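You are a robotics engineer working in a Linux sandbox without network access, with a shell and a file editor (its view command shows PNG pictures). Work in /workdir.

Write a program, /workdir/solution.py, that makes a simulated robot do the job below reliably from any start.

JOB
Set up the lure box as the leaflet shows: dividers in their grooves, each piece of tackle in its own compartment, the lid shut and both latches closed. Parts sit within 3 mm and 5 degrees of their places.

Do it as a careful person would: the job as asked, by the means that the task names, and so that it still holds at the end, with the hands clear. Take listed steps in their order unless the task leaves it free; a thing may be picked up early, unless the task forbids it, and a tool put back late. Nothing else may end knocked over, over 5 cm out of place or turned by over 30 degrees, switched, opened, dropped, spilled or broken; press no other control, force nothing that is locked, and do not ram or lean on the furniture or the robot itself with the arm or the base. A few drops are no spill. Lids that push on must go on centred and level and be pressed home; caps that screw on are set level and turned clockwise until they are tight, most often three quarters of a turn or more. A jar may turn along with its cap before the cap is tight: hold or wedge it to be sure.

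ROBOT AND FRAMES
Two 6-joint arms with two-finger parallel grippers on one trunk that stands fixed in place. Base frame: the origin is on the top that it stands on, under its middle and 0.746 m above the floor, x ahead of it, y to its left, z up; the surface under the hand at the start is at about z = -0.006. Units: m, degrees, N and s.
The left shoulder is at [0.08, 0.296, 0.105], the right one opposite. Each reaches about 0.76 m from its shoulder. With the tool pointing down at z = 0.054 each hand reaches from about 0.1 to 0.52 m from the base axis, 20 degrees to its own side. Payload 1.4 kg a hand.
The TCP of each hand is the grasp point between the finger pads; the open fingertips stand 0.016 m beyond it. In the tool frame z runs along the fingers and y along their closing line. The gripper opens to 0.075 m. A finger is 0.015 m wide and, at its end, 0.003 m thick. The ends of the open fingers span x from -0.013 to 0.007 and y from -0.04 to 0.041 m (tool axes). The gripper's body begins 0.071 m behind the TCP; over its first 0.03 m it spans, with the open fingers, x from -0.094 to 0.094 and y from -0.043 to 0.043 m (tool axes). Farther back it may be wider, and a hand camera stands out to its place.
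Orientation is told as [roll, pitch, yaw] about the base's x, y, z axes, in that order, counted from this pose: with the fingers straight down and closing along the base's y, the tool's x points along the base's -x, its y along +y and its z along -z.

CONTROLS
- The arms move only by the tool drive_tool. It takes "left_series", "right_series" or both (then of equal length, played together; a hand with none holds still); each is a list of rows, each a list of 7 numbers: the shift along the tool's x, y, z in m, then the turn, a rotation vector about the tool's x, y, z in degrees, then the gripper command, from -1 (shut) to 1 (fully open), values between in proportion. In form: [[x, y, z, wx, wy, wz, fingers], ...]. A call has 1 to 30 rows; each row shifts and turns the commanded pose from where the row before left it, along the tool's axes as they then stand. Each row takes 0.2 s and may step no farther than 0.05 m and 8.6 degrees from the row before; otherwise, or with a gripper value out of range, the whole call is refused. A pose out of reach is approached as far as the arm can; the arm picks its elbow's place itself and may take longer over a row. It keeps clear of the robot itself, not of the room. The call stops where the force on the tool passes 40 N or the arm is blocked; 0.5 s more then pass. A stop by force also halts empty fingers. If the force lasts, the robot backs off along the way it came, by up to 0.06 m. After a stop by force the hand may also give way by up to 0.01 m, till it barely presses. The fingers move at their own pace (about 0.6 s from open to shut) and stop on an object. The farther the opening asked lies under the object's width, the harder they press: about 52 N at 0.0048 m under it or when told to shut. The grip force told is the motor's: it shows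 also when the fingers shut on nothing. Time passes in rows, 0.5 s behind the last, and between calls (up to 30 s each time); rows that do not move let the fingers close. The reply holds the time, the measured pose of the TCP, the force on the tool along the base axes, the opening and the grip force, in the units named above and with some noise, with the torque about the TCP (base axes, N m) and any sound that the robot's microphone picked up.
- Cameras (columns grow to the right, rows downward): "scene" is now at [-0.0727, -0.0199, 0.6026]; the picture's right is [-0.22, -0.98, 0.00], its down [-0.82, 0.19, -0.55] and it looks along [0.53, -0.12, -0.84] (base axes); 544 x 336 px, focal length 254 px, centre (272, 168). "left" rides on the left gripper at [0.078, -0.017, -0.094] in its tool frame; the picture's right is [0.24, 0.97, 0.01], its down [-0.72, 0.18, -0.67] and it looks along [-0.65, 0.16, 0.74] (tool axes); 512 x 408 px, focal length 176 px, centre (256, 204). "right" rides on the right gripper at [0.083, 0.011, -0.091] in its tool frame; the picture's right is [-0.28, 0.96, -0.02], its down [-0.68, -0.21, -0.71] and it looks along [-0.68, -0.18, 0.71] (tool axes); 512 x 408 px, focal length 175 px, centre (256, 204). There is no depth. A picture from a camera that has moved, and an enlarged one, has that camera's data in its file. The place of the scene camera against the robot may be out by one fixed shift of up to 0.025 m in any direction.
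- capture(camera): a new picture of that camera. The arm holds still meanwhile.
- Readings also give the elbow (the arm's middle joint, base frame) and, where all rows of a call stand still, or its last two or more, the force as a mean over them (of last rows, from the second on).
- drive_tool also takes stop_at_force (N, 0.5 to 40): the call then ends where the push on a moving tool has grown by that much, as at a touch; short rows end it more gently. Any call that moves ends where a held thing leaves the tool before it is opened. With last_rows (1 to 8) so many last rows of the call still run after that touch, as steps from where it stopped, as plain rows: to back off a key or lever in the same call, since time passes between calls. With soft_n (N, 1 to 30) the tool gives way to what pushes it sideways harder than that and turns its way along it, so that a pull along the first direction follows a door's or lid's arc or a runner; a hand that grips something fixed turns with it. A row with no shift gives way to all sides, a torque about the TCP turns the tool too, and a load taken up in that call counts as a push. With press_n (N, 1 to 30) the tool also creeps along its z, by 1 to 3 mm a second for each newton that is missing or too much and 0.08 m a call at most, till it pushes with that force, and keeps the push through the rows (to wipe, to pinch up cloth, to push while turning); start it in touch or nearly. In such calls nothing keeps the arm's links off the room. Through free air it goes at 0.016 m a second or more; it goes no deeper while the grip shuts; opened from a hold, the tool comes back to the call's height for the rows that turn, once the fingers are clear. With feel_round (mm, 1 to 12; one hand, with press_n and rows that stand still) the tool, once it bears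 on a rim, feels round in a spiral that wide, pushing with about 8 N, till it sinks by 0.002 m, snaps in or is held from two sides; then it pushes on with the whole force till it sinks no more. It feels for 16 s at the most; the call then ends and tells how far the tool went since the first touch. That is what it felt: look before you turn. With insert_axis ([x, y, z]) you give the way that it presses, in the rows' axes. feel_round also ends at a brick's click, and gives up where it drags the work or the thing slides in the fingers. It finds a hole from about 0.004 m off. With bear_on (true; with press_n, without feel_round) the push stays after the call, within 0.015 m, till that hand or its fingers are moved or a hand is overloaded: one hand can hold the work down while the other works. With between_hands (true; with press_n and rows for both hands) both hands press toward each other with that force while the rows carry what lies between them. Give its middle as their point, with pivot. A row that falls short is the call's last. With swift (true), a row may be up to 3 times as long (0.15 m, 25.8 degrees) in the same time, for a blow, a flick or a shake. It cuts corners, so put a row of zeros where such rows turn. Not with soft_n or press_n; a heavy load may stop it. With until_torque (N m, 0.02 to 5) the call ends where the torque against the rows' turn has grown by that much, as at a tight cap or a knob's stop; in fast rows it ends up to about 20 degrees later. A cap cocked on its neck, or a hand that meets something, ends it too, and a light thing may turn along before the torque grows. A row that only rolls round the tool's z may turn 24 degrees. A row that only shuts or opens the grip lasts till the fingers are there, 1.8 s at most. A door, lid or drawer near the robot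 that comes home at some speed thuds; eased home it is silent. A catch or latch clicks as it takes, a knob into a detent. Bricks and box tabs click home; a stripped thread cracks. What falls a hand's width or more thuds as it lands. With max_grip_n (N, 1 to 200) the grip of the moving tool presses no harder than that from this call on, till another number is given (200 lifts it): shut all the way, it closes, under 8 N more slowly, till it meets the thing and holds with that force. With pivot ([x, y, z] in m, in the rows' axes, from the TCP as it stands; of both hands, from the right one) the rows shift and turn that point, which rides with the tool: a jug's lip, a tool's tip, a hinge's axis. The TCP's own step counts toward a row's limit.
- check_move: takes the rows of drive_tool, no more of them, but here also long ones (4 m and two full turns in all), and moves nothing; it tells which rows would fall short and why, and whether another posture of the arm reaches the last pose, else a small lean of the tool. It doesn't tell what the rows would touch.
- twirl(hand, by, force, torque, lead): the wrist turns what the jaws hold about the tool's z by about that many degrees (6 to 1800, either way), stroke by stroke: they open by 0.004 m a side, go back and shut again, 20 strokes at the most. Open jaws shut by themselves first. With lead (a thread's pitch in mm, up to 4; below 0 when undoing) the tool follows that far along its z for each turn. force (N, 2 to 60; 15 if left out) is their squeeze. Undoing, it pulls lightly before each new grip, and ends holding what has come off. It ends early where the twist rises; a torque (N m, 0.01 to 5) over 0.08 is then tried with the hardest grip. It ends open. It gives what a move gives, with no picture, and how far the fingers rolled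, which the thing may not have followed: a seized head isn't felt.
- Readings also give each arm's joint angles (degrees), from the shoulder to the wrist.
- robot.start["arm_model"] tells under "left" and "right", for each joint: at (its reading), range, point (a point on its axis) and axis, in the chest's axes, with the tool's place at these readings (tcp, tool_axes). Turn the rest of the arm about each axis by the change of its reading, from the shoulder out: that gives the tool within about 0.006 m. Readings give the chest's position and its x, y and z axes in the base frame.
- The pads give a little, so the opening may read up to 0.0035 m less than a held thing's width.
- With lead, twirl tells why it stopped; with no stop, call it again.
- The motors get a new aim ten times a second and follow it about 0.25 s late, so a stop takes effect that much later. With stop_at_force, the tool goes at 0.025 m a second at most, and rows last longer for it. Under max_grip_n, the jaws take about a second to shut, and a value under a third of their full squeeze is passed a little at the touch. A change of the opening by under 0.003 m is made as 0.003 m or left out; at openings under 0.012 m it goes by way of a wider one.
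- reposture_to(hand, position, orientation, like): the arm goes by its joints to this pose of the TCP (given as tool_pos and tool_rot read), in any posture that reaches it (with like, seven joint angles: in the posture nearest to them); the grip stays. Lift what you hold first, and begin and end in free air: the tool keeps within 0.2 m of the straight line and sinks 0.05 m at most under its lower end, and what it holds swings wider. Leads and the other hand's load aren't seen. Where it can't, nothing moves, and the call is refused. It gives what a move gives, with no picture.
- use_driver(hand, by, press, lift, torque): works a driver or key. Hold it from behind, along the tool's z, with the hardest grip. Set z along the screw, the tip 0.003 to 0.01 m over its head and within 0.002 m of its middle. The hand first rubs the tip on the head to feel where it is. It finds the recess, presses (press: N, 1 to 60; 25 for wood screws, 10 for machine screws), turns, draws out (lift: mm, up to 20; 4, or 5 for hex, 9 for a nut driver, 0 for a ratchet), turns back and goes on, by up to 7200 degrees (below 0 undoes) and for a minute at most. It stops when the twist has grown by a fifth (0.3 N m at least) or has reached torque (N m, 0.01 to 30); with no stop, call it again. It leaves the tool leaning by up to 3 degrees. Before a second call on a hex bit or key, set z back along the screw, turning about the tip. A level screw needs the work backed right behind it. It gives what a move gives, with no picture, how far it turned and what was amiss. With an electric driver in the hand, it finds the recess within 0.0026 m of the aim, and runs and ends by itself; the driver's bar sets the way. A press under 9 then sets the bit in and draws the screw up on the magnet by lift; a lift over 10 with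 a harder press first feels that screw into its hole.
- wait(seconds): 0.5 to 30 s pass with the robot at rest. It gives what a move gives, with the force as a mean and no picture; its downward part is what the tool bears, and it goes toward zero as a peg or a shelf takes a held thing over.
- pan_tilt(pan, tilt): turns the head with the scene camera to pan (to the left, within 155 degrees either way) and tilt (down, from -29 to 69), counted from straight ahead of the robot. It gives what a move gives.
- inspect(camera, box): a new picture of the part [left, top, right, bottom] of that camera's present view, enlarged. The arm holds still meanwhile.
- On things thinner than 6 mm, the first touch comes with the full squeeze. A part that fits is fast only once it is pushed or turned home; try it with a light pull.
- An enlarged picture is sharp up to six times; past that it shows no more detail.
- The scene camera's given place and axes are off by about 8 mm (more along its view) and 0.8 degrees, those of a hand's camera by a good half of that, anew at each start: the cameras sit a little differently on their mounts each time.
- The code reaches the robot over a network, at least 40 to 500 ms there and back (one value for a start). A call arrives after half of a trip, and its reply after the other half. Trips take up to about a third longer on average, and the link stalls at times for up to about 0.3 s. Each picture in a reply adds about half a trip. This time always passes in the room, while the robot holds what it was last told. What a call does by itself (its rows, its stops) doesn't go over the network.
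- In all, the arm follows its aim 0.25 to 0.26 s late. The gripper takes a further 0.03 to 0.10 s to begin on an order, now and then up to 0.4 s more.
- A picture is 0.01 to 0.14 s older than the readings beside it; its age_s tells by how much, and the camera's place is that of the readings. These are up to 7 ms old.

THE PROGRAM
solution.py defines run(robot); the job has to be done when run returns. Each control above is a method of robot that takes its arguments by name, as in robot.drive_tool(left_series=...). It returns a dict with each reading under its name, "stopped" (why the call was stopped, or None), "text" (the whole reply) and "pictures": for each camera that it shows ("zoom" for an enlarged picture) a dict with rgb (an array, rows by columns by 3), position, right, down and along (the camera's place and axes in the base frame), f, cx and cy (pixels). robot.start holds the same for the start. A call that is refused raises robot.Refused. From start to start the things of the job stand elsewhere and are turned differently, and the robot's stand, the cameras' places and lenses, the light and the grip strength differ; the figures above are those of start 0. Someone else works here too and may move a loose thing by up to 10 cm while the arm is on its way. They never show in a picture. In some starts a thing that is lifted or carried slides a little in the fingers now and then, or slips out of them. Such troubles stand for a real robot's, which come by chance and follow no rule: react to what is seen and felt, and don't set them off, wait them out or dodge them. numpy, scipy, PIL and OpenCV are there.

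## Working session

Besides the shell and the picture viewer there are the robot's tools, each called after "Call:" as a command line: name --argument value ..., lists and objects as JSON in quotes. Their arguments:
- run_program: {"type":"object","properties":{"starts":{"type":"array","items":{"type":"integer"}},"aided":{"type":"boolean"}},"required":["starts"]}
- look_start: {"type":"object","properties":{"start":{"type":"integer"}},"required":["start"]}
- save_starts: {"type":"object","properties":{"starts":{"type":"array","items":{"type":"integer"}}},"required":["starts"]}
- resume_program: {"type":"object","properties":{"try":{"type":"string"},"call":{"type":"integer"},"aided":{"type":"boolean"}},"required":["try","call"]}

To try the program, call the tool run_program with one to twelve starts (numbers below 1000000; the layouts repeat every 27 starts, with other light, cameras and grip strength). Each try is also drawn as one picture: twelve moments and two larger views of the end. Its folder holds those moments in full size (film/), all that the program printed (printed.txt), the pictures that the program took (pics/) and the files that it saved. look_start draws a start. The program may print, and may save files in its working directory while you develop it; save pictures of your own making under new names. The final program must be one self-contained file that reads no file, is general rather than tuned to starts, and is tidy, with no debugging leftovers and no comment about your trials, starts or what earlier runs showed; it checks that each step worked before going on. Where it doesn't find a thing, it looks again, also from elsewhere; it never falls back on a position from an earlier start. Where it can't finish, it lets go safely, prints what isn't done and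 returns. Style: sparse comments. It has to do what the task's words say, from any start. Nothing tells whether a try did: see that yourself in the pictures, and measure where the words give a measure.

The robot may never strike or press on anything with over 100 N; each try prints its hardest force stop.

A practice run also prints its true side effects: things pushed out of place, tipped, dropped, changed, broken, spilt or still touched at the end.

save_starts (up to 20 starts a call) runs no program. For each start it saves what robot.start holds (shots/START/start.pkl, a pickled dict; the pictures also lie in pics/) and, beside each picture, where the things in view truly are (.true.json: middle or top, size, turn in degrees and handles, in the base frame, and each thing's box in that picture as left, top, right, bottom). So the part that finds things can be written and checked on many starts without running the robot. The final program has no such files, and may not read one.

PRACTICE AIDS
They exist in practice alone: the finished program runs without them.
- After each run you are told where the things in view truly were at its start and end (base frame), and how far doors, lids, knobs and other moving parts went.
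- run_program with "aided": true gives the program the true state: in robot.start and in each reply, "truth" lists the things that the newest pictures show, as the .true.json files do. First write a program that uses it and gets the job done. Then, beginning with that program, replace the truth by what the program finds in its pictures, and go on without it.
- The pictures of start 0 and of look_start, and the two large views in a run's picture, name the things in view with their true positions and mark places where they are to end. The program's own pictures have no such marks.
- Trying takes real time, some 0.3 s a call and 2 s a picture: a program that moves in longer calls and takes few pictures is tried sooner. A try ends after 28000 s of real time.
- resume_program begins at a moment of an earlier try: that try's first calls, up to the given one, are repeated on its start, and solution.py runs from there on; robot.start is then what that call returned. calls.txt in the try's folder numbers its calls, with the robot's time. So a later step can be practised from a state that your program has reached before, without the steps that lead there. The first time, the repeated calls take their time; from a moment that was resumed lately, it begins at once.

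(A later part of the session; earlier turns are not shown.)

```bash
cd /workdir && cat dev/p8_job.py && cat dev/p9_run.py
```

```text
# ---------------------------------------------------------------- the job

class Job:
    def __init__(self, robot):
        self.rig = Rig(robot)
        self.scene, self.known, self.arms = Scene(self.rig), self.rig.known, self.rig.arms
        self.overview, self.homes, self.fitted, self.begun = None, {}, {}, set()
        self.held, self.hold, self.origin, self.offset = None, None, None, pose()

    # moving about

    def go(self, arm, goal):
        """Moves through free air to a tool pose or to joint angles."""
        if arm.adrift:
            self.travel(arm, arm.parked)
            arm.anchor()
        self.travel(arm, goal if np.ndim(goal) == 1 else arm.solve(goal, -1))

    def travel(self, arm, q):
        load = moved(inv(grasp(self.held, pose(), self.hold)), self.held.balls) if self.held and self.hold.arm is arm else None
        for _ in range(6):
            space = self.scene.space(arm, max(arm.width, arm.opening), load, dip=-0.017)
            if space.gaps(arm.q)[0] < 0:
                arm.glide(shifted(arm.T, 0.03 * unit(UP - arm.T[:3, 2])))
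            way = None if q is None else space.route(arm.q, q, 0.028) or space.route(arm.q, q, 0.012, arm.trail)
            if way is None:
                break
            stopped = arm.follow(way[1:], 0.04 if load is None else 0.03, rest=3)
            log('go', arm.side, q.round(), len(way), stopped)
            if not stopped:
                arm.trail = (arm.trail + way)[-60:]
                return
            if stopped != BARRED:
                raise Trouble('the %s arm was stopped: %s' % (arm.side, stopped))
        if way is None and q is not None and q is not arm.parked:
            arm.shunned.append(q)
        raise Trouble('there is no free way for the %s arm' % arm.side)

    def raise_arms(self):
        for arm in self.arms.values():
            T, turn = arm.T, rz(arm.q[0])
            lifts = [arm.solve(pose(T[:3, 3] + 0.05 * UP, turn @ ry(-a) @ turn.T @ T[:3, :3])) for a in (0, 10, 20, 30)]
            arm.follow([q for q in lifts if q is not None][:1] + [np.r_[arm.q[0], RAISED], arm.parked])
        return True

    def park(self, but=None):
        for arm in self.arms.values():
            if arm is not but and np.abs(arm.q - arm.parked).max() > 5:
                self.go(arm, arm.parked)

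    def use(self, arm):
        self.park(but=arm)
        if not arm.calibrated:
            self.calibrate(arm)

    # looking about

    def face(self, point, turn=0.0, tilt=58.0):
        return self.rig.turn_head(deg(np.arctan2(point[1], point[0] + 0.16)) + turn, tilt)

    def box_outline(self, scale=1.1):
        return corners(block(self.scene.B, -scale * BOX * [1, 1, 0], scale * BOX))

    def find_box(self):
        """Looks for the box with the head; once it is known, near where it was. Returns the view of it."""
        scene, views, first = self.scene, [], self.overview is None
        before = scene.B
        self.park()
        for turn in (0, -40, 40, -80, 80) if first else (0, -25, 25):
            views.append(self.rig.turn_head(turn - 15, 52) if first else self.face(before[:3, 3], turn))
            rough = scene.find_box(views, [0.25, 0, 0], 0.9) if first else scene.find_box(views, before[:3, 3], 0.2)
            if rough is None:
                continue
            view = self.face(rough[:3, 3])
            again = scene.find_box([view], rough[:3, 3], 0.35 if first else 0.2)
            T = rough if again is None else again
            self.known.reset_box(T if first or T[:3, 0] @ before[:3, 0] > 0 else T @ pose(R=rz(180)))
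            near = self.rig.close_up(view, self.box_outline(1.2))
            if not first:
                self.sight_lid(near)
            if self.known.learn_box(near, scene.bands, 0.02, 0.3) > 0.3:
                view.T = self.known.camera(view)
                return view
            self.known.reset_box(before)
        raise Trouble('the lure box is not to be seen')

    def survey(self):
        scene, views = self.scene, [self.find_box()]
        self.overview = self.rig.close_up(views[0], ring(0.5, 0) + scene.B[:3, 3], 9)
        views += [self.face(scene.B[:3, 3], 45, 55), self.face(scene.B[:3, 3], 0, 35)]
        if not scene.find_furniture(views):
            scene.find_furniture(views + [self.face(scene.B[:3, 3], -35, 40)])
        self.face(scene.B[:3, 3])
        glances = self.calibrate(self.arms['right'])
        self.overview.T = self.known.camera(self.overview)
        self.locate(scene.tackle + ['rack'], [self.overview])
        for view in glances:
            if scene.rack is None:
                view.T = self.known.camera(view)
                scene.find_rack([view], scene.B[:3, 3], 0.65)
        return True

    def viewpoints(self, arm, points, count, share=0.85):
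        """Joint settings from which the hand's camera sees these points."""
        rng, space, mount = np.random.default_rng(0), self.scene.space(arm, OPEN), self.known.hand_camera(arm.side)
        view, middle, found = View(self.rig.lenses[arm.side], arm.T @ mount), points.mean(0), []
        for part in arm.parts()[:6]:
            view.hide(part)
        screens = [lid_block(self.scene.B, self.scene.lid)] * (self.scene.lid > 0) + FRAME
        for room, far in itertools.product((0.035, 0.02), np.maximum(np.linspace(0.14, 0.5, 15000), 0.27)):
            eye = middle + rng.uniform([-far, -far, far / 2], [far, far, far / 2 + 0.16])
            R = rot(rng.normal(size=3) * [0.45, 0.45, 0]) @ rz(rng.uniform(0, 360)) @ DOWN
            view.T = pose(eye, R @ mount[:3, :3])
            if R[2, 2] < -0.55 and view.shows(view.project(points), 5).mean() >= share:
                q = arm.solve(view.T @ inv(mount), 5)
                if q is not None and not behind(middle[None], eye, screens)[0] and space.clearance(q) > room:
                    found.append(q)
            if len(found) >= (count if far < 0.28 else count / 3):
                break
        return found

    def calibrate(self, arm):
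        """Looks at the box from many sides, which tells the errors of the arm's joints and of its camera. Returns the views."""
        options, before, bands = self.viewpoints(arm, self.box_outline(), 60), copy.deepcopy(self.known), self.scene.bands
        glances, views, fits = [], [], []
        for _ in range(min(14, len(options))):
            spread = [min([norm((q - view.q) * [1, 1.5, 1.5, 1, 1, 0.4]) for view in views] or [-norm(q - arm.q)]) for q in options]
            try:
                self.go(arm, options.pop(int(np.argmax(spread))))
            except Trouble:
                continue
            glances.append(self.rig.wide(arm.side))
            views.append(self.rig.close_up(glances[-1], self.box_outline(1.12 if any(fits) else 1.35)))
            fits.append(self.known.learn_next(views[-1], bands, np.count_nonzero(fits)))
            if np.count_nonzero(fits) == 8:
                break
        log('cal', np.array(fits))
        # A first view that fits the wrong edges spoils the others, so other orders are tried too.
        for first in (2, 4, 6) * any(fit < 0.47 for fit in fits):
            other, again = copy.deepcopy(before), []
            for view in views[first:] + views[:first]:
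                again.append(other.learn_next(view, bands, np.count_nonzero(again)))
            log('cal', np.array(again))
            if sum(again) > sum(fits):
                self.known.x, self.known.cov, fits = other.x, other.cov, again
        if np.count_nonzero(fits) < 4:
            if arm.side == 'left':
                self.rig.able.remove(arm)
            raise Trouble('the %s hand gets no good view of the box' % arm.side)
        arm.calibrated = True
        return glances

    def look_over(self):
        """A fine view of the table with the arms out of the way; the last such view while something is held."""
        if not self.held:
            self.park()
            self.overview = self.rig.close_up(self.face(self.scene.B[:3, 3]), ring(0.5, 0) + self.scene.B[:3, 3], 4)
            self.scene.refresh(self.overview)
        return self.overview

    def look_into_box(self):
        scene, arm = self.scene, self.arms['right']
        self.use(arm)
        points = apply(scene.B, lattice(np.linspace(-0.13, 0.13, 6), [-0.07, 0, 0.07], [0.025]))
        self.go(arm, min(self.viewpoints(arm, points, 40, 1.0) or [arm.q],
                         key=lambda q: norm((arm.tool(q) @ self.known.mount[arm.side])[:3, 3] - scene.B[:3, 3] - 0.27 * UP)))
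        wide = self.rig.wide(arm.side)
        if not self.sight_box(wide):
            self.find_box()
            raise Trouble('the box is not where it was')
        return wide

    def look_around(self, centre):
        """Views of the table from the head, then from a hand for what the head has not seen, beginning near centre."""
        yield self.rig.close_up(self.face(centre), ring(0.17, 0) + centre, 2)
        self.park()
        P = lattice(np.arange(-0.05, 0.8, 0.04), np.arange(-1, 0.45, 0.04), [self.scene.z + 0.015])
        box = [block(self.scene.B, BOX * [-1, -1, 0], BOX), lid_block(self.scene.B, self.scene.lid)]
        P = P[self.scene.open_to(P, 0.015, box) & (norm(P - ARM_BASE['right'], axis=1) < 0.8) & (norm(P - self.scene.B[:3, 3], axis=1) < 0.7)]

        def unseen(view, radius):
            return P[behind(P, view.T[:3, 3], box) | ~view.shows(view.project(P[:, None] + ring(radius, 0, 6))).all(1)]

        for turn in (-45, 40, 0):
            view = self.rig.close_up(self.face(self.scene.B[:3, 3], turn, 60), P, 4)
            yield view
            P = unseen(view, 0.03) if turn else P
        for _ in range(8):
            crowd = (norm(P[:, None] - P, axis=2) < 0.1).sum(1)
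            target = P[np.argmax(np.minimum(crowd, 12) * np.exp(-norm(P - centre, axis=1) / 0.25))] if len(P) else centre
            for arm in self.rig.able:
                options = self.viewpoints(arm, ring(0.1, 0) + target, 12)
                if options:
                    self.use(arm)
                    self.go(arm, min(options, key=lambda q: norm((arm.tool(q) @ self.known.mount[arm.side])[:2, 3] - target[:2])))
                    view = self.rig.close_up(self.rig.wide(arm.side), ring(0.25, 0) + target, 4)
                    yield view
                    P = unseen(view, 0.02)
                    break
            P = P[norm(P - target, axis=1) > 0.05]

    def locate(self, things, views=()):
        """Finds pieces of tackle, or the 'rack', anywhere on the table; first those that might pass for others."""
        scene, missing = self.scene, sorted(things, key=lambda t: getattr(t, 'mark', None) not in ('pink', 'orange'))
        last = scene.rack if missing == ['rack'] else missing[0].T
        for view in itertools.chain(views, self.look_around((scene.B if last is None else last)[:3, 3])):
            missing = [t for t in missing if not (scene.find_rack([view], scene.B[:3, 3], 0.65) if t == 'rack' else
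                                                  scene.find_tackle(t, [view], scene.B[:3, 3], 0.8))]
            if not missing:
                break
        self.face(scene.B[:3, 3])
        return not missing

    def sight_box(self, view, hidden=()):
        """Follows the box, which slides easily."""
        seen, known, bands = view.without(hidden), self.known, self.scene.bands
        known.loosen_box(0.001, 0.4)
        bumped = copy.deepcopy(known)
        bumped.loosen_box(0.006, 2.5)
        before = self.scene.B  #D
        far = bumped.learn_box(seen, bands, 0.015)
        near = known.learn_box(seen, bands, 0.004, max(0.4, far - 0.04))
        if far > 0.4 and near <= max(0.4, far - 0.04):
            known.x, known.cov = bumped.x, bumped.cov
        log('box', view.camera, near, far, local(before, self.scene.B))
        view.T = seen.T
        return max(near, far) > 0.4

    def sight_lid(self, view):
        """Tells a shut lid from an open one by the edges that fit better."""
        opened, shut = (self.known.learn_box(view, bands, 0.015, np.inf) for bands in (box_bands, shut_box_bands))
        log('lid', opened, shut)
        self.scene.lid = 0.0 if shut > opened else LID_OPEN

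    # taking and placing

    def take(self, thing, hold):
        """Closes the fingers on the thing, unless a closer look shows it in its place. Returns whether they did."""
        arm = hold.arm
        self.use(arm)
        arm.opening = opening = min(OPEN, thing.width + (thing.slack if thing.seat is None else thing.play))
        self.go(arm, shifted(grasp(thing, self.scene.where(thing), hold), hold.out))
        thing.failed += (hold,)
        G, share = self.aim_at(thing, hold), 0.85
        if thing.done:
            return False
        if thing.T is not None:
            arm.glide(shifted(G, 0.6 * hold.out), rest=3)
            G, share = self.aim_at(thing, hold), 0.5
        stopped, thing.looks = arm.glide(shifted(G, share * hold.out), G, step=0.008), 0
        miss = np.inf if stopped or apart(arm.T, G) > 0.009 else arm.settle(G, 0.001, 3)
        if miss < 0.005:
            arm.set_fingers(0, thing.squeeze)
        log('gripped', stopped, miss, arm.width * 1000, self.rig.reply[arm.side + '_wrist_force'])
        if not arm.has(thing):
            arm.set_fingers(opening)
            arm.glide(shifted(G, hold.out))
            arm.adrift |= miss > 0.005
            raise Trouble('the fingers did not get hold of the %s' % thing.name)
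        self.offset, thing.failed = offset_in(arm.T, G), ()
        return True

    def aim_at(self, thing, hold):
        """Returns the tool's pose for the hold after a look at the thing, provided that the hold still suits it."""
        before, boxed = self.scene.where(thing), thing.seat is not None
        self.sight(thing, hold.arm)
        T = self.scene.where(thing)
        again = rated(thing, T, hold, grip_space(self.scene, thing, hold.arm, boxed), boxed)
        log('take', thing.name, hold.merit, hold.arm.side, hold[2:6], again and again.merit, 'moved', local(before, T), check(self, thing, T))
        if apart(before, T) > 0.015:
            thing.failed = thing.failed[:-1]
        if not thing.done and (again is None or again.merit < min(hold.merit - 2, 6) or apart(before, T) > 0.015):
            raise Trouble('the %s is not where it was' % thing.name)
        return grasp(thing, T, hold)

    def sight(self, thing, arm):
        """Measures a thing below the hand."""
        scene, T, wide = self.scene, self.scene.where(thing), self.rig.wide(arm.side)
        if thing.slot is not None:
            scene.refresh(wide)
            if not scene.sight_rack([wide]):
                self.locate(['rack'], [wide])
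                raise Trouble('the dividers are not where they were')
            return
        if isinstance(thing, Handle):
            if not self.sight_box(wide):
                self.find_box()
            return
        if thing.seat is not None:
            self.sight_box(wide)
< truncated lines 294-441 >
...th * UP), step=0.004)
                log('home', gap(P, arm.T)[:3] @ self.scene.B[:3, :3] * 1000, self.rig.reply[arm.side + '_wrist_force'])
                if stopped or gap(P, arm.T)[2] < 0.0018:
                    break
            arm.glide(P, step=0.003)
        else:
            arm.settle(shifted(P, 0.0015 * UP), 0.0007, 6)
            log('near', gap(P, arm.T)[:3] @ self.scene.B[:3, :3] * 1000)
            for _ in range(3):
                if gap(P, arm.T)[2] > 0.0007:
                    arm.settle(P, 0, 1)
        log('set', gap(P, arm.T)[:3] @ self.scene.B[:3, :3] * 1000)
        self.let_go(thing, hold)
        thing.seat = thing.place
        self.sight(thing, arm)

    def set_in(self, thing, hold):
        """Lowers the held thing into its place in the box."""
        scene, arm = self.scene, hold.arm
        nudges = [[0, 0.0015], [0, -0.0015], [0.0012, 0], [-0.0012, 0], [0, 0.003], [0, -0.003]] * isinstance(thing, Divider)
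        for nudge in [[0, 0], [0, 0]] + nudges:
            if norm(gap(arm.T, shifted(grasp(thing, scene.B @ thing.place, hold), hold.out))[:3]) > 0.012:
                self.bring(thing, hold, scene.B @ thing.place)
            if self.sight_held(thing, hold, True):
                P = self.tool_for(thing, hold, scene.B @ pose([*nudge, 0]) @ thing.place)
                if self.lower(arm, P) and arm.has(thing):
                    return self.leave(thing, hold, P)
                arm.glide(shifted(P, hold.out), rest=2)
                self.keep(thing, arm)
        if not nudges:
            self.put_aside(thing, hold)
        raise Trouble('the %s does not go into its place' % thing.name)

    def move_on(self, thing, legs, stop):
        """Takes the thing to its place in the box, or to a stop on the table."""
        _, first, last = legs[0]
        if self.held is not thing:
            if not self.take(thing, first):
                return
            if stop is None and thing in self.scene.tackle and thing.seat is not None and apart(thing.seat, thing.place) < 0.012:
                P = self.tool_for(thing, first, self.scene.B @ thing.place)
                first.arm.glide(shifted(P, 0.004 * UP), step=0.004)
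                return self.leave(thing, first, P)
            self.lift(thing, first)
        if stop is None:
            self.set_in(thing, last)
        else:
            self.set_down(thing, last, stop)

    def ends(self, thing):
        """The holds on a thing where it is, and those at its place."""
        scene = self.scene
        firsts = [self.hold] if self.held is thing else holds(scene, thing, scene.where(thing), thing.seat is not None)
        return firsts, holds(scene, thing, scene.B @ thing.place, True)

    def slide(self, body, goals, worth, spared=None):
        """Slides the box or the rack over the table, first clearing its way. Returns whether a slide was to be had."""
        scene, view = self.scene, self.look_over()
        movable = [t for t in scene.tackle if t is not spared and t.T is not None and top(holds(scene, t, t.T, False)) > 3]
        plan = best_slide(scene, body, goals, worth, view, movable)
        if plan is None:
            log('NO SLIDE', body)
            return False
        log('SLIDE', body, plan.merit, local(scene.pose_of(body), plan.goal), plan.hold[2:6], plan.hold.merit, [t.name for t in plan.in_the_way])
        self.homes.setdefault(body, scene.pose_of(body))
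        lane = [around(moved(T, OUTLINES[body])) for T in between(scene.pose_of(body), plan.goal, 4)]
        for thing in plan.in_the_way:
            _, legs, stop = stopover(scene, thing, *self.ends(thing), scene.free_spots(view, lane))
            if not legs:
                raise Trouble('the %s is in the way of the %s' % (thing.name, body))
            self.move_on(thing, legs, stop)
        handle, hold, arm = plan.handle, plan.hold, plan.hold.arm
        self.take(handle, hold)
        grip = inv(scene.pose_of(body)) @ grasp(handle, scene.where(handle), hold)
        arm.glide(*[T @ grip for T in between(scene.pose_of(body), plan.goal, 12)[1:]], step=0.005, rest=2)
        log('slid', local(plan.goal @ grip, arm.T), self.rig.reply[arm.side + '_wrist_force'])
        T = arm.T @ inv(grip)
        T = pose([*T[:2, 3], scene.z], rz(yaw_of(T)))
        if body == 'box':
            self.known.move_box(T)
            self.known.loosen_box(0.005, 3)
            self.rig.able = list(self.arms.values())
        else:
            scene.rack = T
        self.let_go(handle, hold)
        self.sight(handle, arm)
        log('after', local(plan.goal, scene.pose_of(body)))
        return True

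    def begin(self, stroke, styles, opening, skip):
        """Brings an arm to the start of a stroke. Returns the arm and the stroke's poses."""
        found = strokes(self.scene, stroke, styles, opening, skip)
        if not found:
            raise Trouble('no arm reaches it')
        _, arm, style = found[0]
        log('stroke', stroke.__name__, found[0].merit, arm.side, style)
        self.use(arm)
        arm.opening = opening
        for _ in range(3):
            self.go(arm, stroke(self.scene.B, *style)[0])
            if not self.sight_box(self.rig.wide(arm.side)):
                self.find_box()
            poses = stroke(self.scene.B, *style)
            if norm(gap(arm.T, poses[0])[:3]) < 0.012:
                return arm, poses
        raise Trouble('the box does not stay put')

    # the steps

    def fit_divider(self, groove):
        scene, d = self.scene, self.fitted.get(groove)
        if d is None or d.slot is not None:
            if scene.rack is None and not self.locate(['rack']):
                raise Trouble('the dividers are not to be seen')
            place = pose([*groove, FLOOR])
            lasts = holds(scene, Divider(0), scene.B @ place, True)
            d = max(scene.racked, key=lambda d: top(pairs(d, holds(scene, d, scene.where(d), False), lasts)))
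            self.fitted[groove], d.place = d, place
        return self.stow(d)

    def stow(self, thing):
        """Brings a thing one step nearer to its place. Returns whether it is there."""
        scene = self.scene
        self.begun.add(thing)
        if thing.done:
            return True
        if self.held is not thing and scene.where(thing) is None and not self.recover(thing):
            raise Trouble('the %s is not to be seen' % thing.name)
        firsts, lasts = self.ends(thing)
        legs, stop = pairs(thing, firsts, lasts), None
        merit = top(legs)
        log('plan', thing.name, top(firsts), top(lasts), merit)
        if merit < 5 and thing in scene.tackle and firsts and lasts:
            before, spots = thing.T, scene.free_spots(self.look_over())
            if thing.T is not before:
                return False
            staged = stopover(scene, thing, firsts, lasts, spots)
            log('stopover', staged[0], staged[1] and staged[2][:3, 3])
            if staged[0] > merit + 2:
                merit, legs, stop = staged
        if merit < (2 if thing.slot is None else 6) and not self.held and self.make_room(thing, firsts, lasts, merit):
            return False
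        if not legs:
            raise Trouble('the %s is out of reach' % thing.name)
        self.move_on(thing, legs, stop)
        return thing.done

    def make_room(self, thing, firsts, lasts, merit):
        """Slides the rack or the box so that the thing and its place come within reach."""
        scene = self.scene
        if thing.slot is not None:
            bodies = ['rack', 'box'] if top(firsts) < top([hold for hold in lasts if hold.arm.side == 'right']) else ['box', 'rack']

            def ease(there):
                lasts = holds(there, thing, there.B @ thing.place, True)
                return np.mean([max(-2, top(lasts and pairs(d, holds(there, d, there.where(d), False, styles_of(lasts, 20)), lasts)))
                                for d in {scene.racked[0], scene.racked[-1]}])
        else:
            bodies, boxed, bare = ['box', 'rack'], thing.seat is not None, scene.supposing('rack', None)
            asides = [(shifted(scene.B, way), 1) for way in ring(0.06, 0, 8)] + [(shifted(scene.B, [9, 9, 0]), 3)]
            styles = list(itertools.product(self.rig.able, TILTS[:3], [0], [0]) if boxed else dict.fromkeys(
                style for T, count in asides for style in styles_of(holds(bare.supposing('box', T), thing, scene.where(thing), False), count)))

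            def ease(there):
                found = {hold.arm: hold.merit for hold in reversed(styles and holds(there, thing, there.where(thing), boxed, styles))}
                return max([min(first, top(holds(there, thing, there.B @ thing.place, True, [(arm, tilt, 0, 0) for tilt in TILTS[:3]])))
                            for arm, first in found.items()], default=-np.inf)

        def worth(there, least=max(merit, ease(scene) - 2, 0) + 3):
            gained = ease(there)
            return gained if gained > least else -np.inf

        return any(self.slide(body, poses_around(scene.pose_of(body), 0.15, 0.025, range(-45, 46, 15)), worth, thing) for body in bodies)

    def put_back(self, body):
        """Slides the box or the rack back to about where it stood; the box so that its latches can be reached."""
        scene, worth = self.scene, latch_room if body == 'box' else lambda there: 10
        home = self.homes.get(body, scene.pose_of(body))

        def near(T, shift, turn):
            return norm(gap(T, home)[:2]) < shift and abs(gap(T, home)[5]) < rad(turn)

        back = near(scene.pose_of(body), 0.04, 23)
        if back and worth(scene) > 2:
            return True
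        goals = [(cost, T) for cost, T in poses_around(home, 0.028, 0.014, (-16, 0, 16)) if near(T, 0.032, 20)]
        if self.slide(body, goals, worth):
            return False
        if not back:
            raise Trouble('the way back is not free')
        return True

    def check_seats(self, things):
        """Looks at these things in the box once more, and mends what has shifted."""
        wide = self.look_into_box()
        for thing in things:
            thing.looks = 0
            thing.done = self.sight_seat(thing, wide, 0.0022) > thing.fair and thing.done
        for thing in things:
            self.persist(self.stow, thing)
        return True

    def shut_lid(self):
        scene = self.scene
        arm, poses = self.begin(lid_stroke, lid_styles(), CAGE, ['lid', *LATCHES])
        arm.glide(*poses[1:], step=0.008, rest=5)
        view = self.rig.wide(arm.side)
        self.known.loosen_box(0.004, 1.5)
        self.sight_lid(view)
        if scene.lid or not self.sight_box(view):
            self.find_box()
        return scene.lid == 0

    def close_latch(self, x, presses):
        scene = self.scene
        if scene.latches[x] > 14:
            arm, poses = self.begin(latch_stroke, latch_styles(x), 0, ['lid', x])
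            arm.glide(poses[1], step=0.006)
            arm.settle(poses[1], 0.001, 2)
            arm.glide(*poses[2:], step=0.004)
        else:
            arm, poses = self.begin(pinch_stroke, pinch_styles(x), PINCH, ['lid', x])
            self.pinch(arm, *poses, next(presses))
        wide = self.rig.wide(arm.side)
        if not self.sight_box(wide):
            wide = self.find_box()
        near = self.rig.close_up(wide, [[*apply(scene.B, [x, -0.098, 0.035]), 0.04]])
        return scene.sight_latch(x, near) and scene.latches[x] < 4

    def pinch(self, arm, above, on_lid, press):
        """Bears on the lid with one finger, so that the box stays put, and snaps the latch home with the other."""
        out = gap(on_lid, above)[:3]
        arm.glide(shifted(on_lid, 0.17 * out), step=0.005)
        arm.settle(shifted(on_lid, 0.11 * out), 0.001, 2)
        stopped = arm.press(on_lid, bearing(self.scene.B, on_lid), -press * UP)
        log('press', press, local(on_lid, arm.T), self.rig.reply[arm.side + '_wrist_force'])
        self.rig.sounds.clear()
        for opening in [] if stopped else np.arange(PINCH - 0.008, 0.02, -0.004):
            arm.set_fingers(opening, 45)
            log('pinch', arm.width, self.rig.reply[arm.side + '_grip_force'], self.rig.reply[arm.side + '_wrist_force'])
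            if any('click' in sound for sound in self.rig.sounds):
                break
        here = arm.T
        arm.press(here, UP, np.zeros(3))
        arm.glide(shifted(here, out - 0.003 * self.scene.B[:3, 1]), step=0.005)

    def persist(self, step, *arguments, tries=18):
        """Repeats a step till it reports success."""
        for _ in range(tries):
            try:
                if step(*arguments):
                    return
                trouble = Trouble('it did not come right in %d tries' % tries)
            except Trouble as error:
                log('TROUBLE', error)
                trouble = error
        raise trouble

    def can_do_without(self, step):
        """Whether the job goes on after this step has failed, as nothing is missing from the box for it."""
        return step in (self.stow, self.check_seats, self.put_back) and all(
            t.seat is not None and norm(gap(t.seat, t.place)[:3]) < 0.02 for t in self.begun)

    def withdraw(self):
        """Returns what is still held to where it was taken from, and moves the hands clear."""
        if self.held:
            self.set_down(self.held, self.hold, self.origin)
        self.park()
        return True

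    def steps(self):
        yield 'raise the arms', self.raise_arms
        yield 'find the box and the parts', self.survey
        for k, groove in enumerate(GROOVES, 1):
            yield 'fit divider %d' % k, self.fit_divider, groove
        yield 'check the dividers', self.check_seats, self.scene.dividers
        for thing in self.scene.tackle:
            yield 'stow the ' + thing.name, self.stow, thing
        tidying = [('put the box back', self.put_back, 'box'), ('put the divider block back', self.put_back, 'rack')]
        yield from tidying
        yield 'check the filled box', self.check_seats, self.scene.dividers + self.scene.tackle
        yield from tidying
        yield 'shut the lid', self.shut_lid
        for side, x in zip(('left', 'right'), LATCHES):
            yield 'close the %s latch' % side, self.close_latch, x, itertools.chain((18, 25), itertools.repeat(31))


def run(robot):
    job = Job(robot)

    def attempt(name, *step):
        log('==', name)
        try:
            job.persist(*step)
        except (Trouble, robot.Refused) as trouble:
            log('FAILED', name, trouble)
            print('Could not %s: %s.' % (name, trouble))
            return False
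        return True

    JOB.append(job)  #D
    steps = job.steps()
    for name, *step in steps:
        if not attempt(name, *step) and not job.can_do_without(step[0]):
            print('Not done: %s.' % '; '.join([name] + [later[0] for later in steps]))
            break
    attempt('move the hands clear', job.withdraw)
```

```bash
cd /workdir && cat dev/p4_rig.py && cat dev/ed.py dev/mk.sh dev/final.sh && wc dev/p*.py
```

```text
# ---------------------------------------------------------------- the robot: calibration, arms, cameras

class Trouble(Exception):
    """A step that did not work."""


BARRED = 'it would meet the robot'
RAISED = [-15, 70, 70, 0, 0]


class Calibration:
    """What is known of the box's pose and of the errors of the joints and cameras, refined picture by picture."""

    BOX, SCENE, ARM = slice(0, 4), slice(4, 13), {'left': slice(13, 33), 'right': slice(33, 53)}
    JITTER = np.array([0.08] * 6 + [0.0003] * 3 + [0.0015] * 3)

    def __init__(self, start):
        arm = [1.5] * 3 + [2.8] * 3 + [0.04, 0.06, 0.3] + [0.006] * 3 + [0.007] * 3 + [0.02] * 3 + [0.003, 0.006]
        self.cov = np.diag(np.square([0, 0, 0.007, 0] + [0.014] * 3 + [0.006] * 3 + [0.012] * 3 + arm + arm))
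        self.x, self.rough_box = np.zeros(len(self.cov)), pose([0, 0, -0.006])
        self.mount = {side: inv(fk(side, read_joints(start, side))) @ camera_pose(start['pictures'][side])
                      for side in ARM_BASE}
        # Amid the work the errors nearly cancel at the fingertips.
        for side, turn in (('left', -20), ('right', 20)):
            q = np.array([turn, 10.0, 95, 75, 0, 0])
            tips = np.array([self.tool(side, q, x)[:3, 3] for x in np.eye(len(self.x) + 1, len(self.x)) * 1e-6])
            J = (tips[:-1] - tips[-1]).T / 1e-6
            self.cov -= self.cov @ J.T @ np.linalg.inv(J @ self.cov @ J.T + np.eye(3) * 0.004 ** 2) @ J @ self.cov

    def box(self, x=None):
        b = (self.x if x is None else x)[self.BOX]
        return nudged(self.rough_box, [b[0], b[1], b[2], 0, 0, b[3]])

    def joint_errors(self, side, torques, x=None):
        a = (self.x if x is None else x)[self.ARM[side]]
        return a[:6] + np.r_[0, a[6:9], 0, 0] * torques + np.array([0, 0, 0, 0.18, 0.1, 0]) * np.tanh(torques / 0.1)

    def stand(self, side, x=None):
        """How the arm truly stands against its nominal place."""
        a = (self.x if x is None else x)[self.ARM[side]]
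        return nudged(pose(ARM_BASE[side]), [*a[15:19], a[19] - 0.015, 0]) @ pose(-ARM_BASE[side])

    def tool(self, side, q, x=None):
        return self.stand(side, x) @ fk(side, q + self.joint_errors(side, weight_torques(side, q), x))

    def hand_camera(self, side, x=None):
        return nudged(self.mount[side], (self.x if x is None else x)[self.ARM[side]][9:15])

    def camera(self, view, x=None, jitter=np.zeros(12)):
        x = self.x if x is None else x
        if view.camera == 'scene':
            s = x[self.SCENE]
            return nudged(shifted(view.told, s[:3]) @ nudged(pose(), s[3:]), jitter[6:])
        return nudged(self.tool(view.camera, view.q + jitter[:6], x) @ self.hand_camera(view.camera, x), jitter[6:])

    def reset_box(self, T):
        """Starts afresh from a rough pose; the table's height is kept."""
        free = [0, 1, 3]
        self.rough_box = pose([*T[:2, 3], self.rough_box[2, 3]], T[:3, :3])
        self.x[free], self.cov[free], self.cov[:, free] = 0, 0, 0
        self.loosen_box(0.05, 12)

    def move_box(self, T):
        self.x[[0, 1, 3]] += gap(self.box(), T)[[0, 1, 5]]

    def loosen_box(self, shift, turn):
        self.cov[self.BOX, self.BOX] += np.diag(np.square([shift, shift, 0, rad(turn)]))

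    def learn(self, view, place, bands, reach, least):
        """Takes in one picture of a known shape; place(x, jitter) is its pose in the camera."""
        n = len(self.x)
        prior = np.diag(np.r_[np.zeros(n), self.JITTER ** 2])
        prior[:n, :n] = self.cov
        step, cov, quality = fit_bands([(view, lambda y: place(self.x + y[:n], y[n:]), bands)], prior, reach)
        surprise = step @ np.linalg.solve(prior + np.eye(len(prior)) * 1e-14, step)
        quality -= 0.012 * max(0, surprise - 12)
        if quality > least:
            self.x, self.cov = self.x + step[:n], cov[:n, :n]
            view.T = self.camera(view, jitter=step[n:])
        return quality

    def learn_box(self, view, bands, reach, least=0.4):
        return self.learn(view, lambda x, jitter: inv(self.camera(view, x, jitter)) @ self.box(x), bands, reach, least)

    def learn_next(self, view, bands, count):
        """Takes in a hand's view of the box after count others. Returns its quality, or 0 where it does not fit them."""
        for reach in ((0.025, 0.05), (0.015, 0.035), (0.012, 0.025), (0.008, 0.02))[min(count, 3)]:
            quality = self.learn_box(view, bands, reach)
            if quality > 0.4:
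                return quality
        return 0.0


class Space:
    """Where one arm is free to be, with its fingers opened to width and a load (balls in the tool's frame).

    Fingers and load may come nearer to the table, at the height floor, by dip.
    """

    frame, travel = Solids(FRAME), np.array([0.01, 0.01, 0.008, 0.005, 0.004, 0.0025])

    def __init__(self, arm, blocks, floor, width, load=None, dip=0.0):
        self.side, self.stand, self.errors, self.shunned, self.solids = arm.side, arm.stand, arm.errors, arm.shunned, Solids(blocks)
        parts = hand_parts(arm.side, width)
        tips = np.vstack(parts[:2] + ([] if load is None else [load]))
        self.hand = np.vstack([tips] + parts[2:4] + [p + [0, 0, 0, 0.002] for p in parts[4:]])
        self.floor = floor - dip * (np.arange(len(self.hand) + 3) < len(tips))

    def gaps(self, q):
        """The least distances to the room and to the robot itself."""
        T, (wrist, forearm, upper) = link_parts(self.side, q, self.stand)
        hand = np.vstack([moved(T, self.hand), wrist + [0, 0, 0, 0.005]])
        room = min((hand[:, 2] - hand[:, 3] - self.floor).min(), self.solids.clearance(hand))
        if room < -0.003:
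            return room, 0.0
        own = min(1.5 * guard_gap(self.side, q - self.errors) + 0.002, self.frame.clearance(hand))
        for far in [norm((q - shunned) * self.travel) for shunned in self.shunned]:
            own = min(own - 0.003 * (far < 0.04), 0.4 * far - 0.004)
        return min(room, self.solids.clearance(np.vstack([forearm, upper[1:]])) - 0.005), own

    def clearance(self, q):
        room, own = self.gaps(q)
        return min(room, own - 0.004)

    def passes(self, a, b, need):
        """Whether the straight way between two joint settings keeps need(q) clear."""
        length, s = np.abs(b - a) @ self.travel + 1e-9, 0.0
        while s < length:
            q = a + (b - a) * s / length
            room = self.clearance(q)
            if room < need(q):
                return False
            s += max(0.008, room)
        return True

    def route(self, a, b, margin, trail=()):
        """Joint waypoints from a to b, or None. The way may be tighter near its ends and back along the trail that led to a."""
        if self.gaps(b)[1] < -0.003:
            return None
        ends = [(q, fk(self.side, q), self.clearance(q) - 0.002) for q in (a, b)]

        def need(q):
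            p = fk(self.side, q)[:3, 3]
            return min(margin, *(room + 0.15 * norm(p - T[:3, 3]) for _, T, room in ends))

        if self.passes(a, b, need):
            return [a, b]
        rng = np.random.default_rng(1)
        trees = [[(a, None)], [(b, None)]]
        for q in reversed(trail):
            if self.passes(q, trees[0][-1][0], lambda q: min(need(q), 0.005)):
                trees[0].append((q, trees[0][-1]))
        low = np.array([min(a[0], b[0]) - 25, -50, 40, 0, -50, -115])
        high = np.array([max(a[0], b[0]) + 25, 60, 130, 86, 50, 115])
        for turn in range(500):
            goal, tips = np.clip(rng.uniform(low, high), Q_LOW + 4, Q_HIGH - 4), [None, None]
            for k in (turn % 2, 1 - turn % 2):
                node = min(trees[k], key=lambda n: np.abs(n[0] - goal) @ [2, 2, 2, 1, 1, 0.5])
                while node[0] is not goal:
                    d = goal - node[0]
                    q = goal if np.abs(d).max() <= 15 else node[0] + d * 15 / np.abs(d).max()
                    if not self.passes(q, node[0], need):
                        break
                    node = (q, node)
                    trees[k].append(node)
                tips[k], goal = node, node[0]
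            if tips[0][0] is tips[1][0]:
                halves = [[], []]
                for half, node in zip(halves, tips):
                    while node:
                        half.append(node[0])
                        node = node[1]
                return self.shortened(halves[0][::-1] + halves[1][1:], need, rng)
        return None

    def shortened(self, way, need, rng):
        for _ in range(25):
            i, j = np.sort(rng.integers(len(way), size=2))
            if j > i + 1 and self.passes(way[i], way[j], need):
                way[i:j + 1] = np.linspace(way[i], way[j], j - i + 1)
        return way


class Arm:
    """One arm. Poses and joint angles are true ones; the errors of the readings and the friction are made up for."""

    PLAY = np.array([0.18, 0.05, 0.0, 0.03, 0.08, 0.05])
    STIFFNESS = rad([80, 80, 80, 10, 10, 10])
    adrift, trail = False, []  #D

    def __init__(self, rig, side):
        self.rig, self.side = rig, side
        self.command = read_pose(rig.reply, side)
        self.read = read_joints(rig.reply, side)
        self.aim, self.links, self.sense = self.read.copy(), self.read.copy(), np.zeros(6)
        self.opening, self.calibrated, self.adrift, self.refused, self.shunned, self.trail = OPEN, False, False, None, [], []
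        self.parked = np.array([-125.0, 0, 65, 75, 0, 0] if side == 'right' else [self.read[0], *RAISED])
        self.update(self.read)

    def update(self, read):
        self.read, self.width = read, self.rig.reply[self.side + '_gripper_width']
        self.links = np.clip(self.links, read - self.PLAY, read + self.PLAY)

    @property
    def q(self):
        return self.links + self.rig.known.joint_errors(self.side, weight_torques(self.side, self.links))

    @property
    def errors(self):
        return self.rig.known.joint_errors(self.side, np.array([0, 8, 5.5, 0.1, 0, 0]))

    @property
    def stand(self):
        return self.rig.known.stand(self.side)

    @property
    def T(self):
        return self.tool(self.q)

    @property
    def other(self):
        return self.rig.arms['left' if self.side == 'right' else 'right']

    def tool(self, q):
        return self.stand @ fk(self.side, q)

    def parts(self, q=None):
        T, links = link_parts(self.side, self.q if q is None else q, self.stand)
        return [moved(T, part) for part in hand_parts(self.side, self.width)] + links

    def solve(self, T, margin=1.0):
        q = ik(self.side, inv(self.stand) @ T)
        if q is None:
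            return None
        read = q - self.errors
        return q if (read > Q_LOW + margin).all() and (read < Q_HIGH - margin).all() and read[2] > 21 + margin else None

    def aim_for(self, q, sense):
        """The joint command under which the arm, coming in these senses, rests at q."""
        torques = weight_torques(self.side, q)
        friction = np.array([0.4, 0.3, 0.2, 0.6, 0.5, 0.55]) + np.array([0, 0.1, 0.12, 0.35, 0.5, 0]) * np.abs(torques)
        sag = np.array([0, 0.02, 0.02, 0.3, 0.55, 0]) * torques
        return q - self.rig.known.joint_errors(self.side, torques) + sense * (friction + self.PLAY) - sag

    def rows(self, poses):
        """Rows for these poses, rounded as the robot rounds them, and the commands before and after each."""
        rows, commands = [], [self.command]
        for T in poses:
            D = inv(commands[-1]) @ T
            shift, turn = D[:3, 3].round(4), deg(rotvec(D[:3, :3])).round(2)
            rows.append(np.r_[shift, turn, 2 * self.opening / OPEN - 1].tolist())
            commands.append(commands[-1] @ pose(shift, rot(rad(turn))))
        return {self.side + '_series': rows}, commands

    def send(self, aims, step=0.04, rest=1, **options):
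        """Drives through joint commands. Returns why the call was stopped, or None."""
        last, before = self.aim, fk(self.side, self.aim) if aims else self.command
        poses = between(self.command, before, int(apart(self.command, before) / 0.004 + 1.9))[1:]
        visited = [last] * len(poses)
        for aim in aims:
            aim = np.clip(aim, np.maximum(Q_LOW + 0.1, [-180, -180, 18, -180, -180, -180]), Q_HIGH - 0.1)
            for n in range(1, 400):
                part = [fk(self.side, q) for q in np.linspace(last, aim, n + 1)[1:]]
                moves = np.array([gap(A, B) for A, B in zip([before] + part, part)])
                if norm(moves[:, :3], axis=1).max() < step and deg(norm(moves[:, 3:], axis=1)).max() < min(8.3, step * 300):
                    break
            poses, visited = poses + part, visited + list(np.linspace(last, aim, n + 1)[1:])
            last, before = aim, part[-1]
        space = Space(self, [around(part) for part in self.other.parts()], -1.0, OPEN)
        guard = min([guard_gap(self.side, q) for q in visited], default=1)
        tight = guard < 0.025 or any(space.gaps(q)[0] < 0.044 for q in visited[::-2])
        poses, visited = poses + [before] * rest, visited + [last] * rest
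        for first in range(0, len(poses), 30):
            rows, commands = self.rows(poses[first:first + 30])
            short = tight and re.search(r'fall short: rows? (\d+)', self.rig.call('check_move', **rows)['text'])
            if short:
                log('BARRED', self.rig.robot.last_text[:200])
                self.refused = visited[first + int(short.group(1)) - 1]
                return BARRED
            reply = self.rig.call('drive_tool', **rows, **options)
            short = re.search(r'arm can: rows? (\d+).*?short by ([\d.]+) m and ([\d.]+)', reply['text'])
            self.adrift |= bool(short or reply['stopped'] or guard < 0.004)
            if reply['stopped']:
                self.command, self.aim, self.sense = read_pose(reply, self.side), self.read.copy(), np.zeros(6)
                return reply['stopped']
            if short:
                log('SHORT', short.group(0))
                A, B = commands[int(short.group(1)) - 1:][:2]
                left = (float(short.group(2)) + 0.1 * rad(float(short.group(3)))) / (norm(gap(A, B).reshape(2, 3), axis=1) @ [1, 0.1] + 1e-6)
                self.command, self.aim, self.sense = nudged(A, gap(A, B) * max(0, 1 - left)), self.read.copy(), np.zeros(6)
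                self.refused = visited[first + int(short.group(1)) - 1]
                return BARRED
            self.command, self.aim = commands[-1], visited[first + len(commands) - 2]
        return None

    def anchor(self):
        """Rows count from the robot's last command. This sets it anew, where rows may have been cut short."""
        turn = Rotation.from_matrix(self.command[:3, :3] @ DOWN.T).as_euler('xyz', degrees=True).round(1)
        self.command, self.adrift = pose(self.command[:3, 3].round(4), rz(turn[2]) @ ry(turn[1]) @ rx(turn[0]) @ DOWN), False
        self.rig.call('reposture_to', hand=self.side, position=self.command[:3, 3].tolist(), orientation=turn.tolist(),
                      like=self.rig.reply[self.side + '_joint angles'])

    def follow(self, way, step=0.04, **options):
        aims, last = [], self.q
        passed = np.vstack([last] + [np.linspace(a, b, 40) for a, b in zip([last] + way, way)])
        for q in way:
            going = np.abs(q - last) > 0.06
            self.sense = np.where(going, np.sign(q - last), self.sense)
            last = np.where(going, q, last)
            aims.append(self.aim_for(q, self.sense))
        stopped = self.send(aims, step, **options)
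        if stopped == BARRED:
            self.shunned.append(passed[np.argmin(norm((passed - self.refused) * Space.travel, axis=1))])
        return stopped

    def glide(self, *poses, step=0.01, start=None, **options):
        """Moves along straight lines through these poses, as far as they are in reach."""
        way = []
        for A, B in zip((self.T if start is None else start,) + poses, poses):
            move = gap(A, B)
            n = int(max(norm(move[:3]) / 0.008, deg(norm(move[3:])) / 3)) + 1
            way += [self.solve(nudged(A, move * k / n), -3.0) for k in range(1, n + 1)]
        return self.follow(list(itertools.takewhile(lambda q: q is not None, way)), step, **options)

    def settle(self, T, within=0.0007, tries=5):
        """Works off what the friction has left of a move. Returns the distance that remains."""
        for attempt in range(tries + 1):
            miss = gap(self.T, T)
            if attempt == tries or max(norm(miss[:3]), norm(miss[3:]) / 15) < within * (1 + attempt / tries):
                return norm(miss[:3])
            weight = np.array([1, 1, 1, 0.08, 0.08, 0.08])
            J = jacobian(self.side, self.q) * weight[:, None]
            moving = np.ones(6, bool)
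            for least in (0.05, 0.1, None):
                turn = np.linalg.solve((J * moving).T @ (J * moving) + np.eye(6) * 0.0004 ** 2, (J * moving).T @ (weight * miss))
                if least:
                    moving &= np.abs(turn) > least
            sense = np.where(moving, np.sign(turn), self.sense)
            usual = self.aim_for(self.q + turn, sense)
            aim = np.where(sense == self.sense, np.clip(self.aim + turn, usual - 0.7, usual + 0.7), usual - 0.15 * sense)
            self.sense = sense
            if self.send([aim]):
                return norm(gap(self.T, T)[:3])

    def give(self, q, point, force):
        """By how much the joints yield when a point of the tool pushes with this force."""
        return deg(jacobian(self.side, q)).T @ np.r_[force, np.cross(fk(self.side, q)[:3, :3] @ point, force)] / self.STIFFNESS

    def press(self, T, point, force):
        """Stays at T while a point of the tool pushes with this force. The soft joints are loaded so that it does not skid."""
        q = self.solve(T, -5)
        q = self.q if q is None else q
        give = self.give(q, point, force)
        self.sense = np.where(np.abs(give * self.STIFFNESS) > 1, np.sign(give), 0.0)
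        aim = self.aim_for(q, self.sense)
        stopped = self.send([aim, aim + give], 0.004, rest=3)
        if stopped == BARRED:
            self.shunned.append(q)
        return stopped

    def set_fingers(self, opening, force=None):
        self.opening = float(np.clip(opening, 0, OPEN))
        self.send([], rest=1, **({} if force is None else {'max_grip_n': force}))
        for _ in range(3):
            before = self.width
            if abs(before - self.opening) < 0.001:
                break
            self.send([], rest=2)
            if abs(self.width - before) < 0.0005:
                break

    def has(self, thing):
        return self.opening == 0 and max(0.0006, 0.7 * thing.width - 0.002) < self.width < 1.2 * thing.width + 0.002


class Rig:
    def __init__(self, robot):
        self.robot, self.reply = robot, robot.start
        self.known = Calibration(robot.start)
        self.arms = {side: Arm(self, side) for side in ('right', 'left')}
        self.lenses = dict(robot.start['pictures'])
        self.able, self.sounds = list(self.arms.values()), []

    def call(self, name, **arguments):
        reply = getattr(self.robot, name)(**arguments)
        if reply.get('heard'):
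            self.sounds.append(str(reply['heard']))
        if 'right_tool_pos' in reply:
            self.reply = reply
            for arm in self.arms.values():
                arm.update(read_joints(reply, arm.side))
        return reply

    def view(self, camera, pic, white=None):
        view = View(pic, None)
        view.camera, view.told = camera, camera_pose(pic)
        if camera != 'scene':
            arm = self.arms[camera]
            arm.update(joints_near(camera, arm.read, view.told @ inv(self.known.mount[camera]), 0.5))
            view.q = arm.links
        view.T = self.known.camera(view)
        for side, arm in self.arms.items():
            for k, part in enumerate(arm.parts()):
                if side != camera or k != 6:
                    view.hide(part, 0.002 if side == camera and k < 6 else 0.008)
        for solid in FRAME * (camera == 'scene'):
            view.hide(corners(solid))
        view.white = table_colour(view) if white is None else white
        return view

    def wide(self, camera):
        self.lenses[camera] = self.call('capture', camera=camera)['pictures'][camera]
        return self.view(camera, self.lenses[camera])

    def turn_head(self, pan, tilt):
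        self.call('pan_tilt', pan=float(np.clip(pan, -150, 150)), tilt=float(np.clip(tilt, 0, 68)))
        return self.wide('scene')

    def close_up(self, whole, points, tiles=1):
        """An enlarged picture of these points in the latest wide view, put together from up to so many tiles."""
        left, top, w, h = cv2.boundingRect(whole.paint(np.zeros_like(whole.hidden), points))
        span, middle = np.array([w, h]), np.array([left + w / 2, top + h / 2])
        grids = [np.array([i, j]) for i in (1, 2, 3) for j in (1, 2, 3) if i * j <= tiles]
        grid = min(grids, key=lambda g: max(1 / 6, ((span / g + 2) / whole.size).max()) * g.prod() ** 0.15)
        share = max(((span / grid + 2) / whole.size).max(), 1 / 6)
        if min(w, h) < 2 or share > 0.85:
            return whole
        size = np.round(whole.size * share).astype(int)
        total = np.minimum((size - 2) * grid + 2, whole.size)
        corner = np.clip(np.round(middle - total / 2), 0, whole.size - total).astype(int)
        mosaic = None
        for i, j in np.ndindex(*grid):
            at = corner + (total - size) * [i, j] // np.maximum(grid - 1, 1)
            tile = self.call('inspect', camera=whole.camera, box=np.r_[at, at + size].tolist())['pictures']['zoom']
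            gain = (whole.rgb[at[1]:at[1] + size[1], at[0]:at[0] + size[0]].mean((0, 1)) + 1) / (np.mean(tile['rgb'], (0, 1)) + 1)
            if mosaic is None:
                shape = tuple((total * tile['f'] / whole.f).astype(int))
                mosaic = dict(tile, rgb=np.zeros(shape[::-1] + (3,), np.float32))
            A = np.float32([[1, 0, mosaic['cx'] - tile['cx']], [0, 1, mosaic['cy'] - tile['cy']]])
            here = cv2.warpAffine(np.ones(tile['rgb'].shape[:2], np.float32), A, shape) > 0.01
            mosaic['rgb'][here] = cv2.warpAffine(np.float32(tile['rgb'] * gain), A, shape, borderMode=cv2.BORDER_REPLICATE)[here]
        view = self.view(whole.camera, mosaic, whole.white)
        view.T = whole.T @ inv(whole.told) @ view.told
        return view
def edit(f,*pairs):
    p='/workdir/dev/'+f; s=open(p).read()
    for a,b in pairs:
        if isinstance(a,tuple):
            assert s.count(a[0])==1,(f,a,s.count(a[0])); i=s.index(a[0]); j=s.index(a[1],i) if a[1] else len(s); s=s[:i]+b+s[j:]
        else:
            assert s.count(a)==1,(f,a,s.count(a)); s=s.replace(a,b)
    open(p,'w').write(s)
#!/bin/sh
cd /workdir; cat dev/p[0-9]_*.py dev/dbg.py dev/logwrap.py dev/$1.py > solution.py; python3 -m pyflakes solution.py 2>/dev/null; python3 -c "import solution"
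#!/bin/sh
cd /workdir; cat dev/p[0-9]_*.py | grep -v '^ *log(\|#D$' > solution.py; python3 -c "import solution"; wc solution.py
   175    777   5124 dev/p0_core.py
   110    822   5567 dev/p1_body.py
   102    523   4215 dev/p2_see.py
   152   1183   8003 dev/p3_lines.py
   445   2707  22535 dev/p4_rig.py
   210   1336  10361 dev/p5_find.py
    92    774   5394 dev/p5_match.py
   481   3562  27151 dev/p6_scene.py
   252   1930  13474 dev/p7_plan.py
   724   4015  36984 dev/p8_job.py
    22     66    640 dev/p9_run.py
    38    317   2061 dev/probe2.py
  2803  18012 141509 total
```

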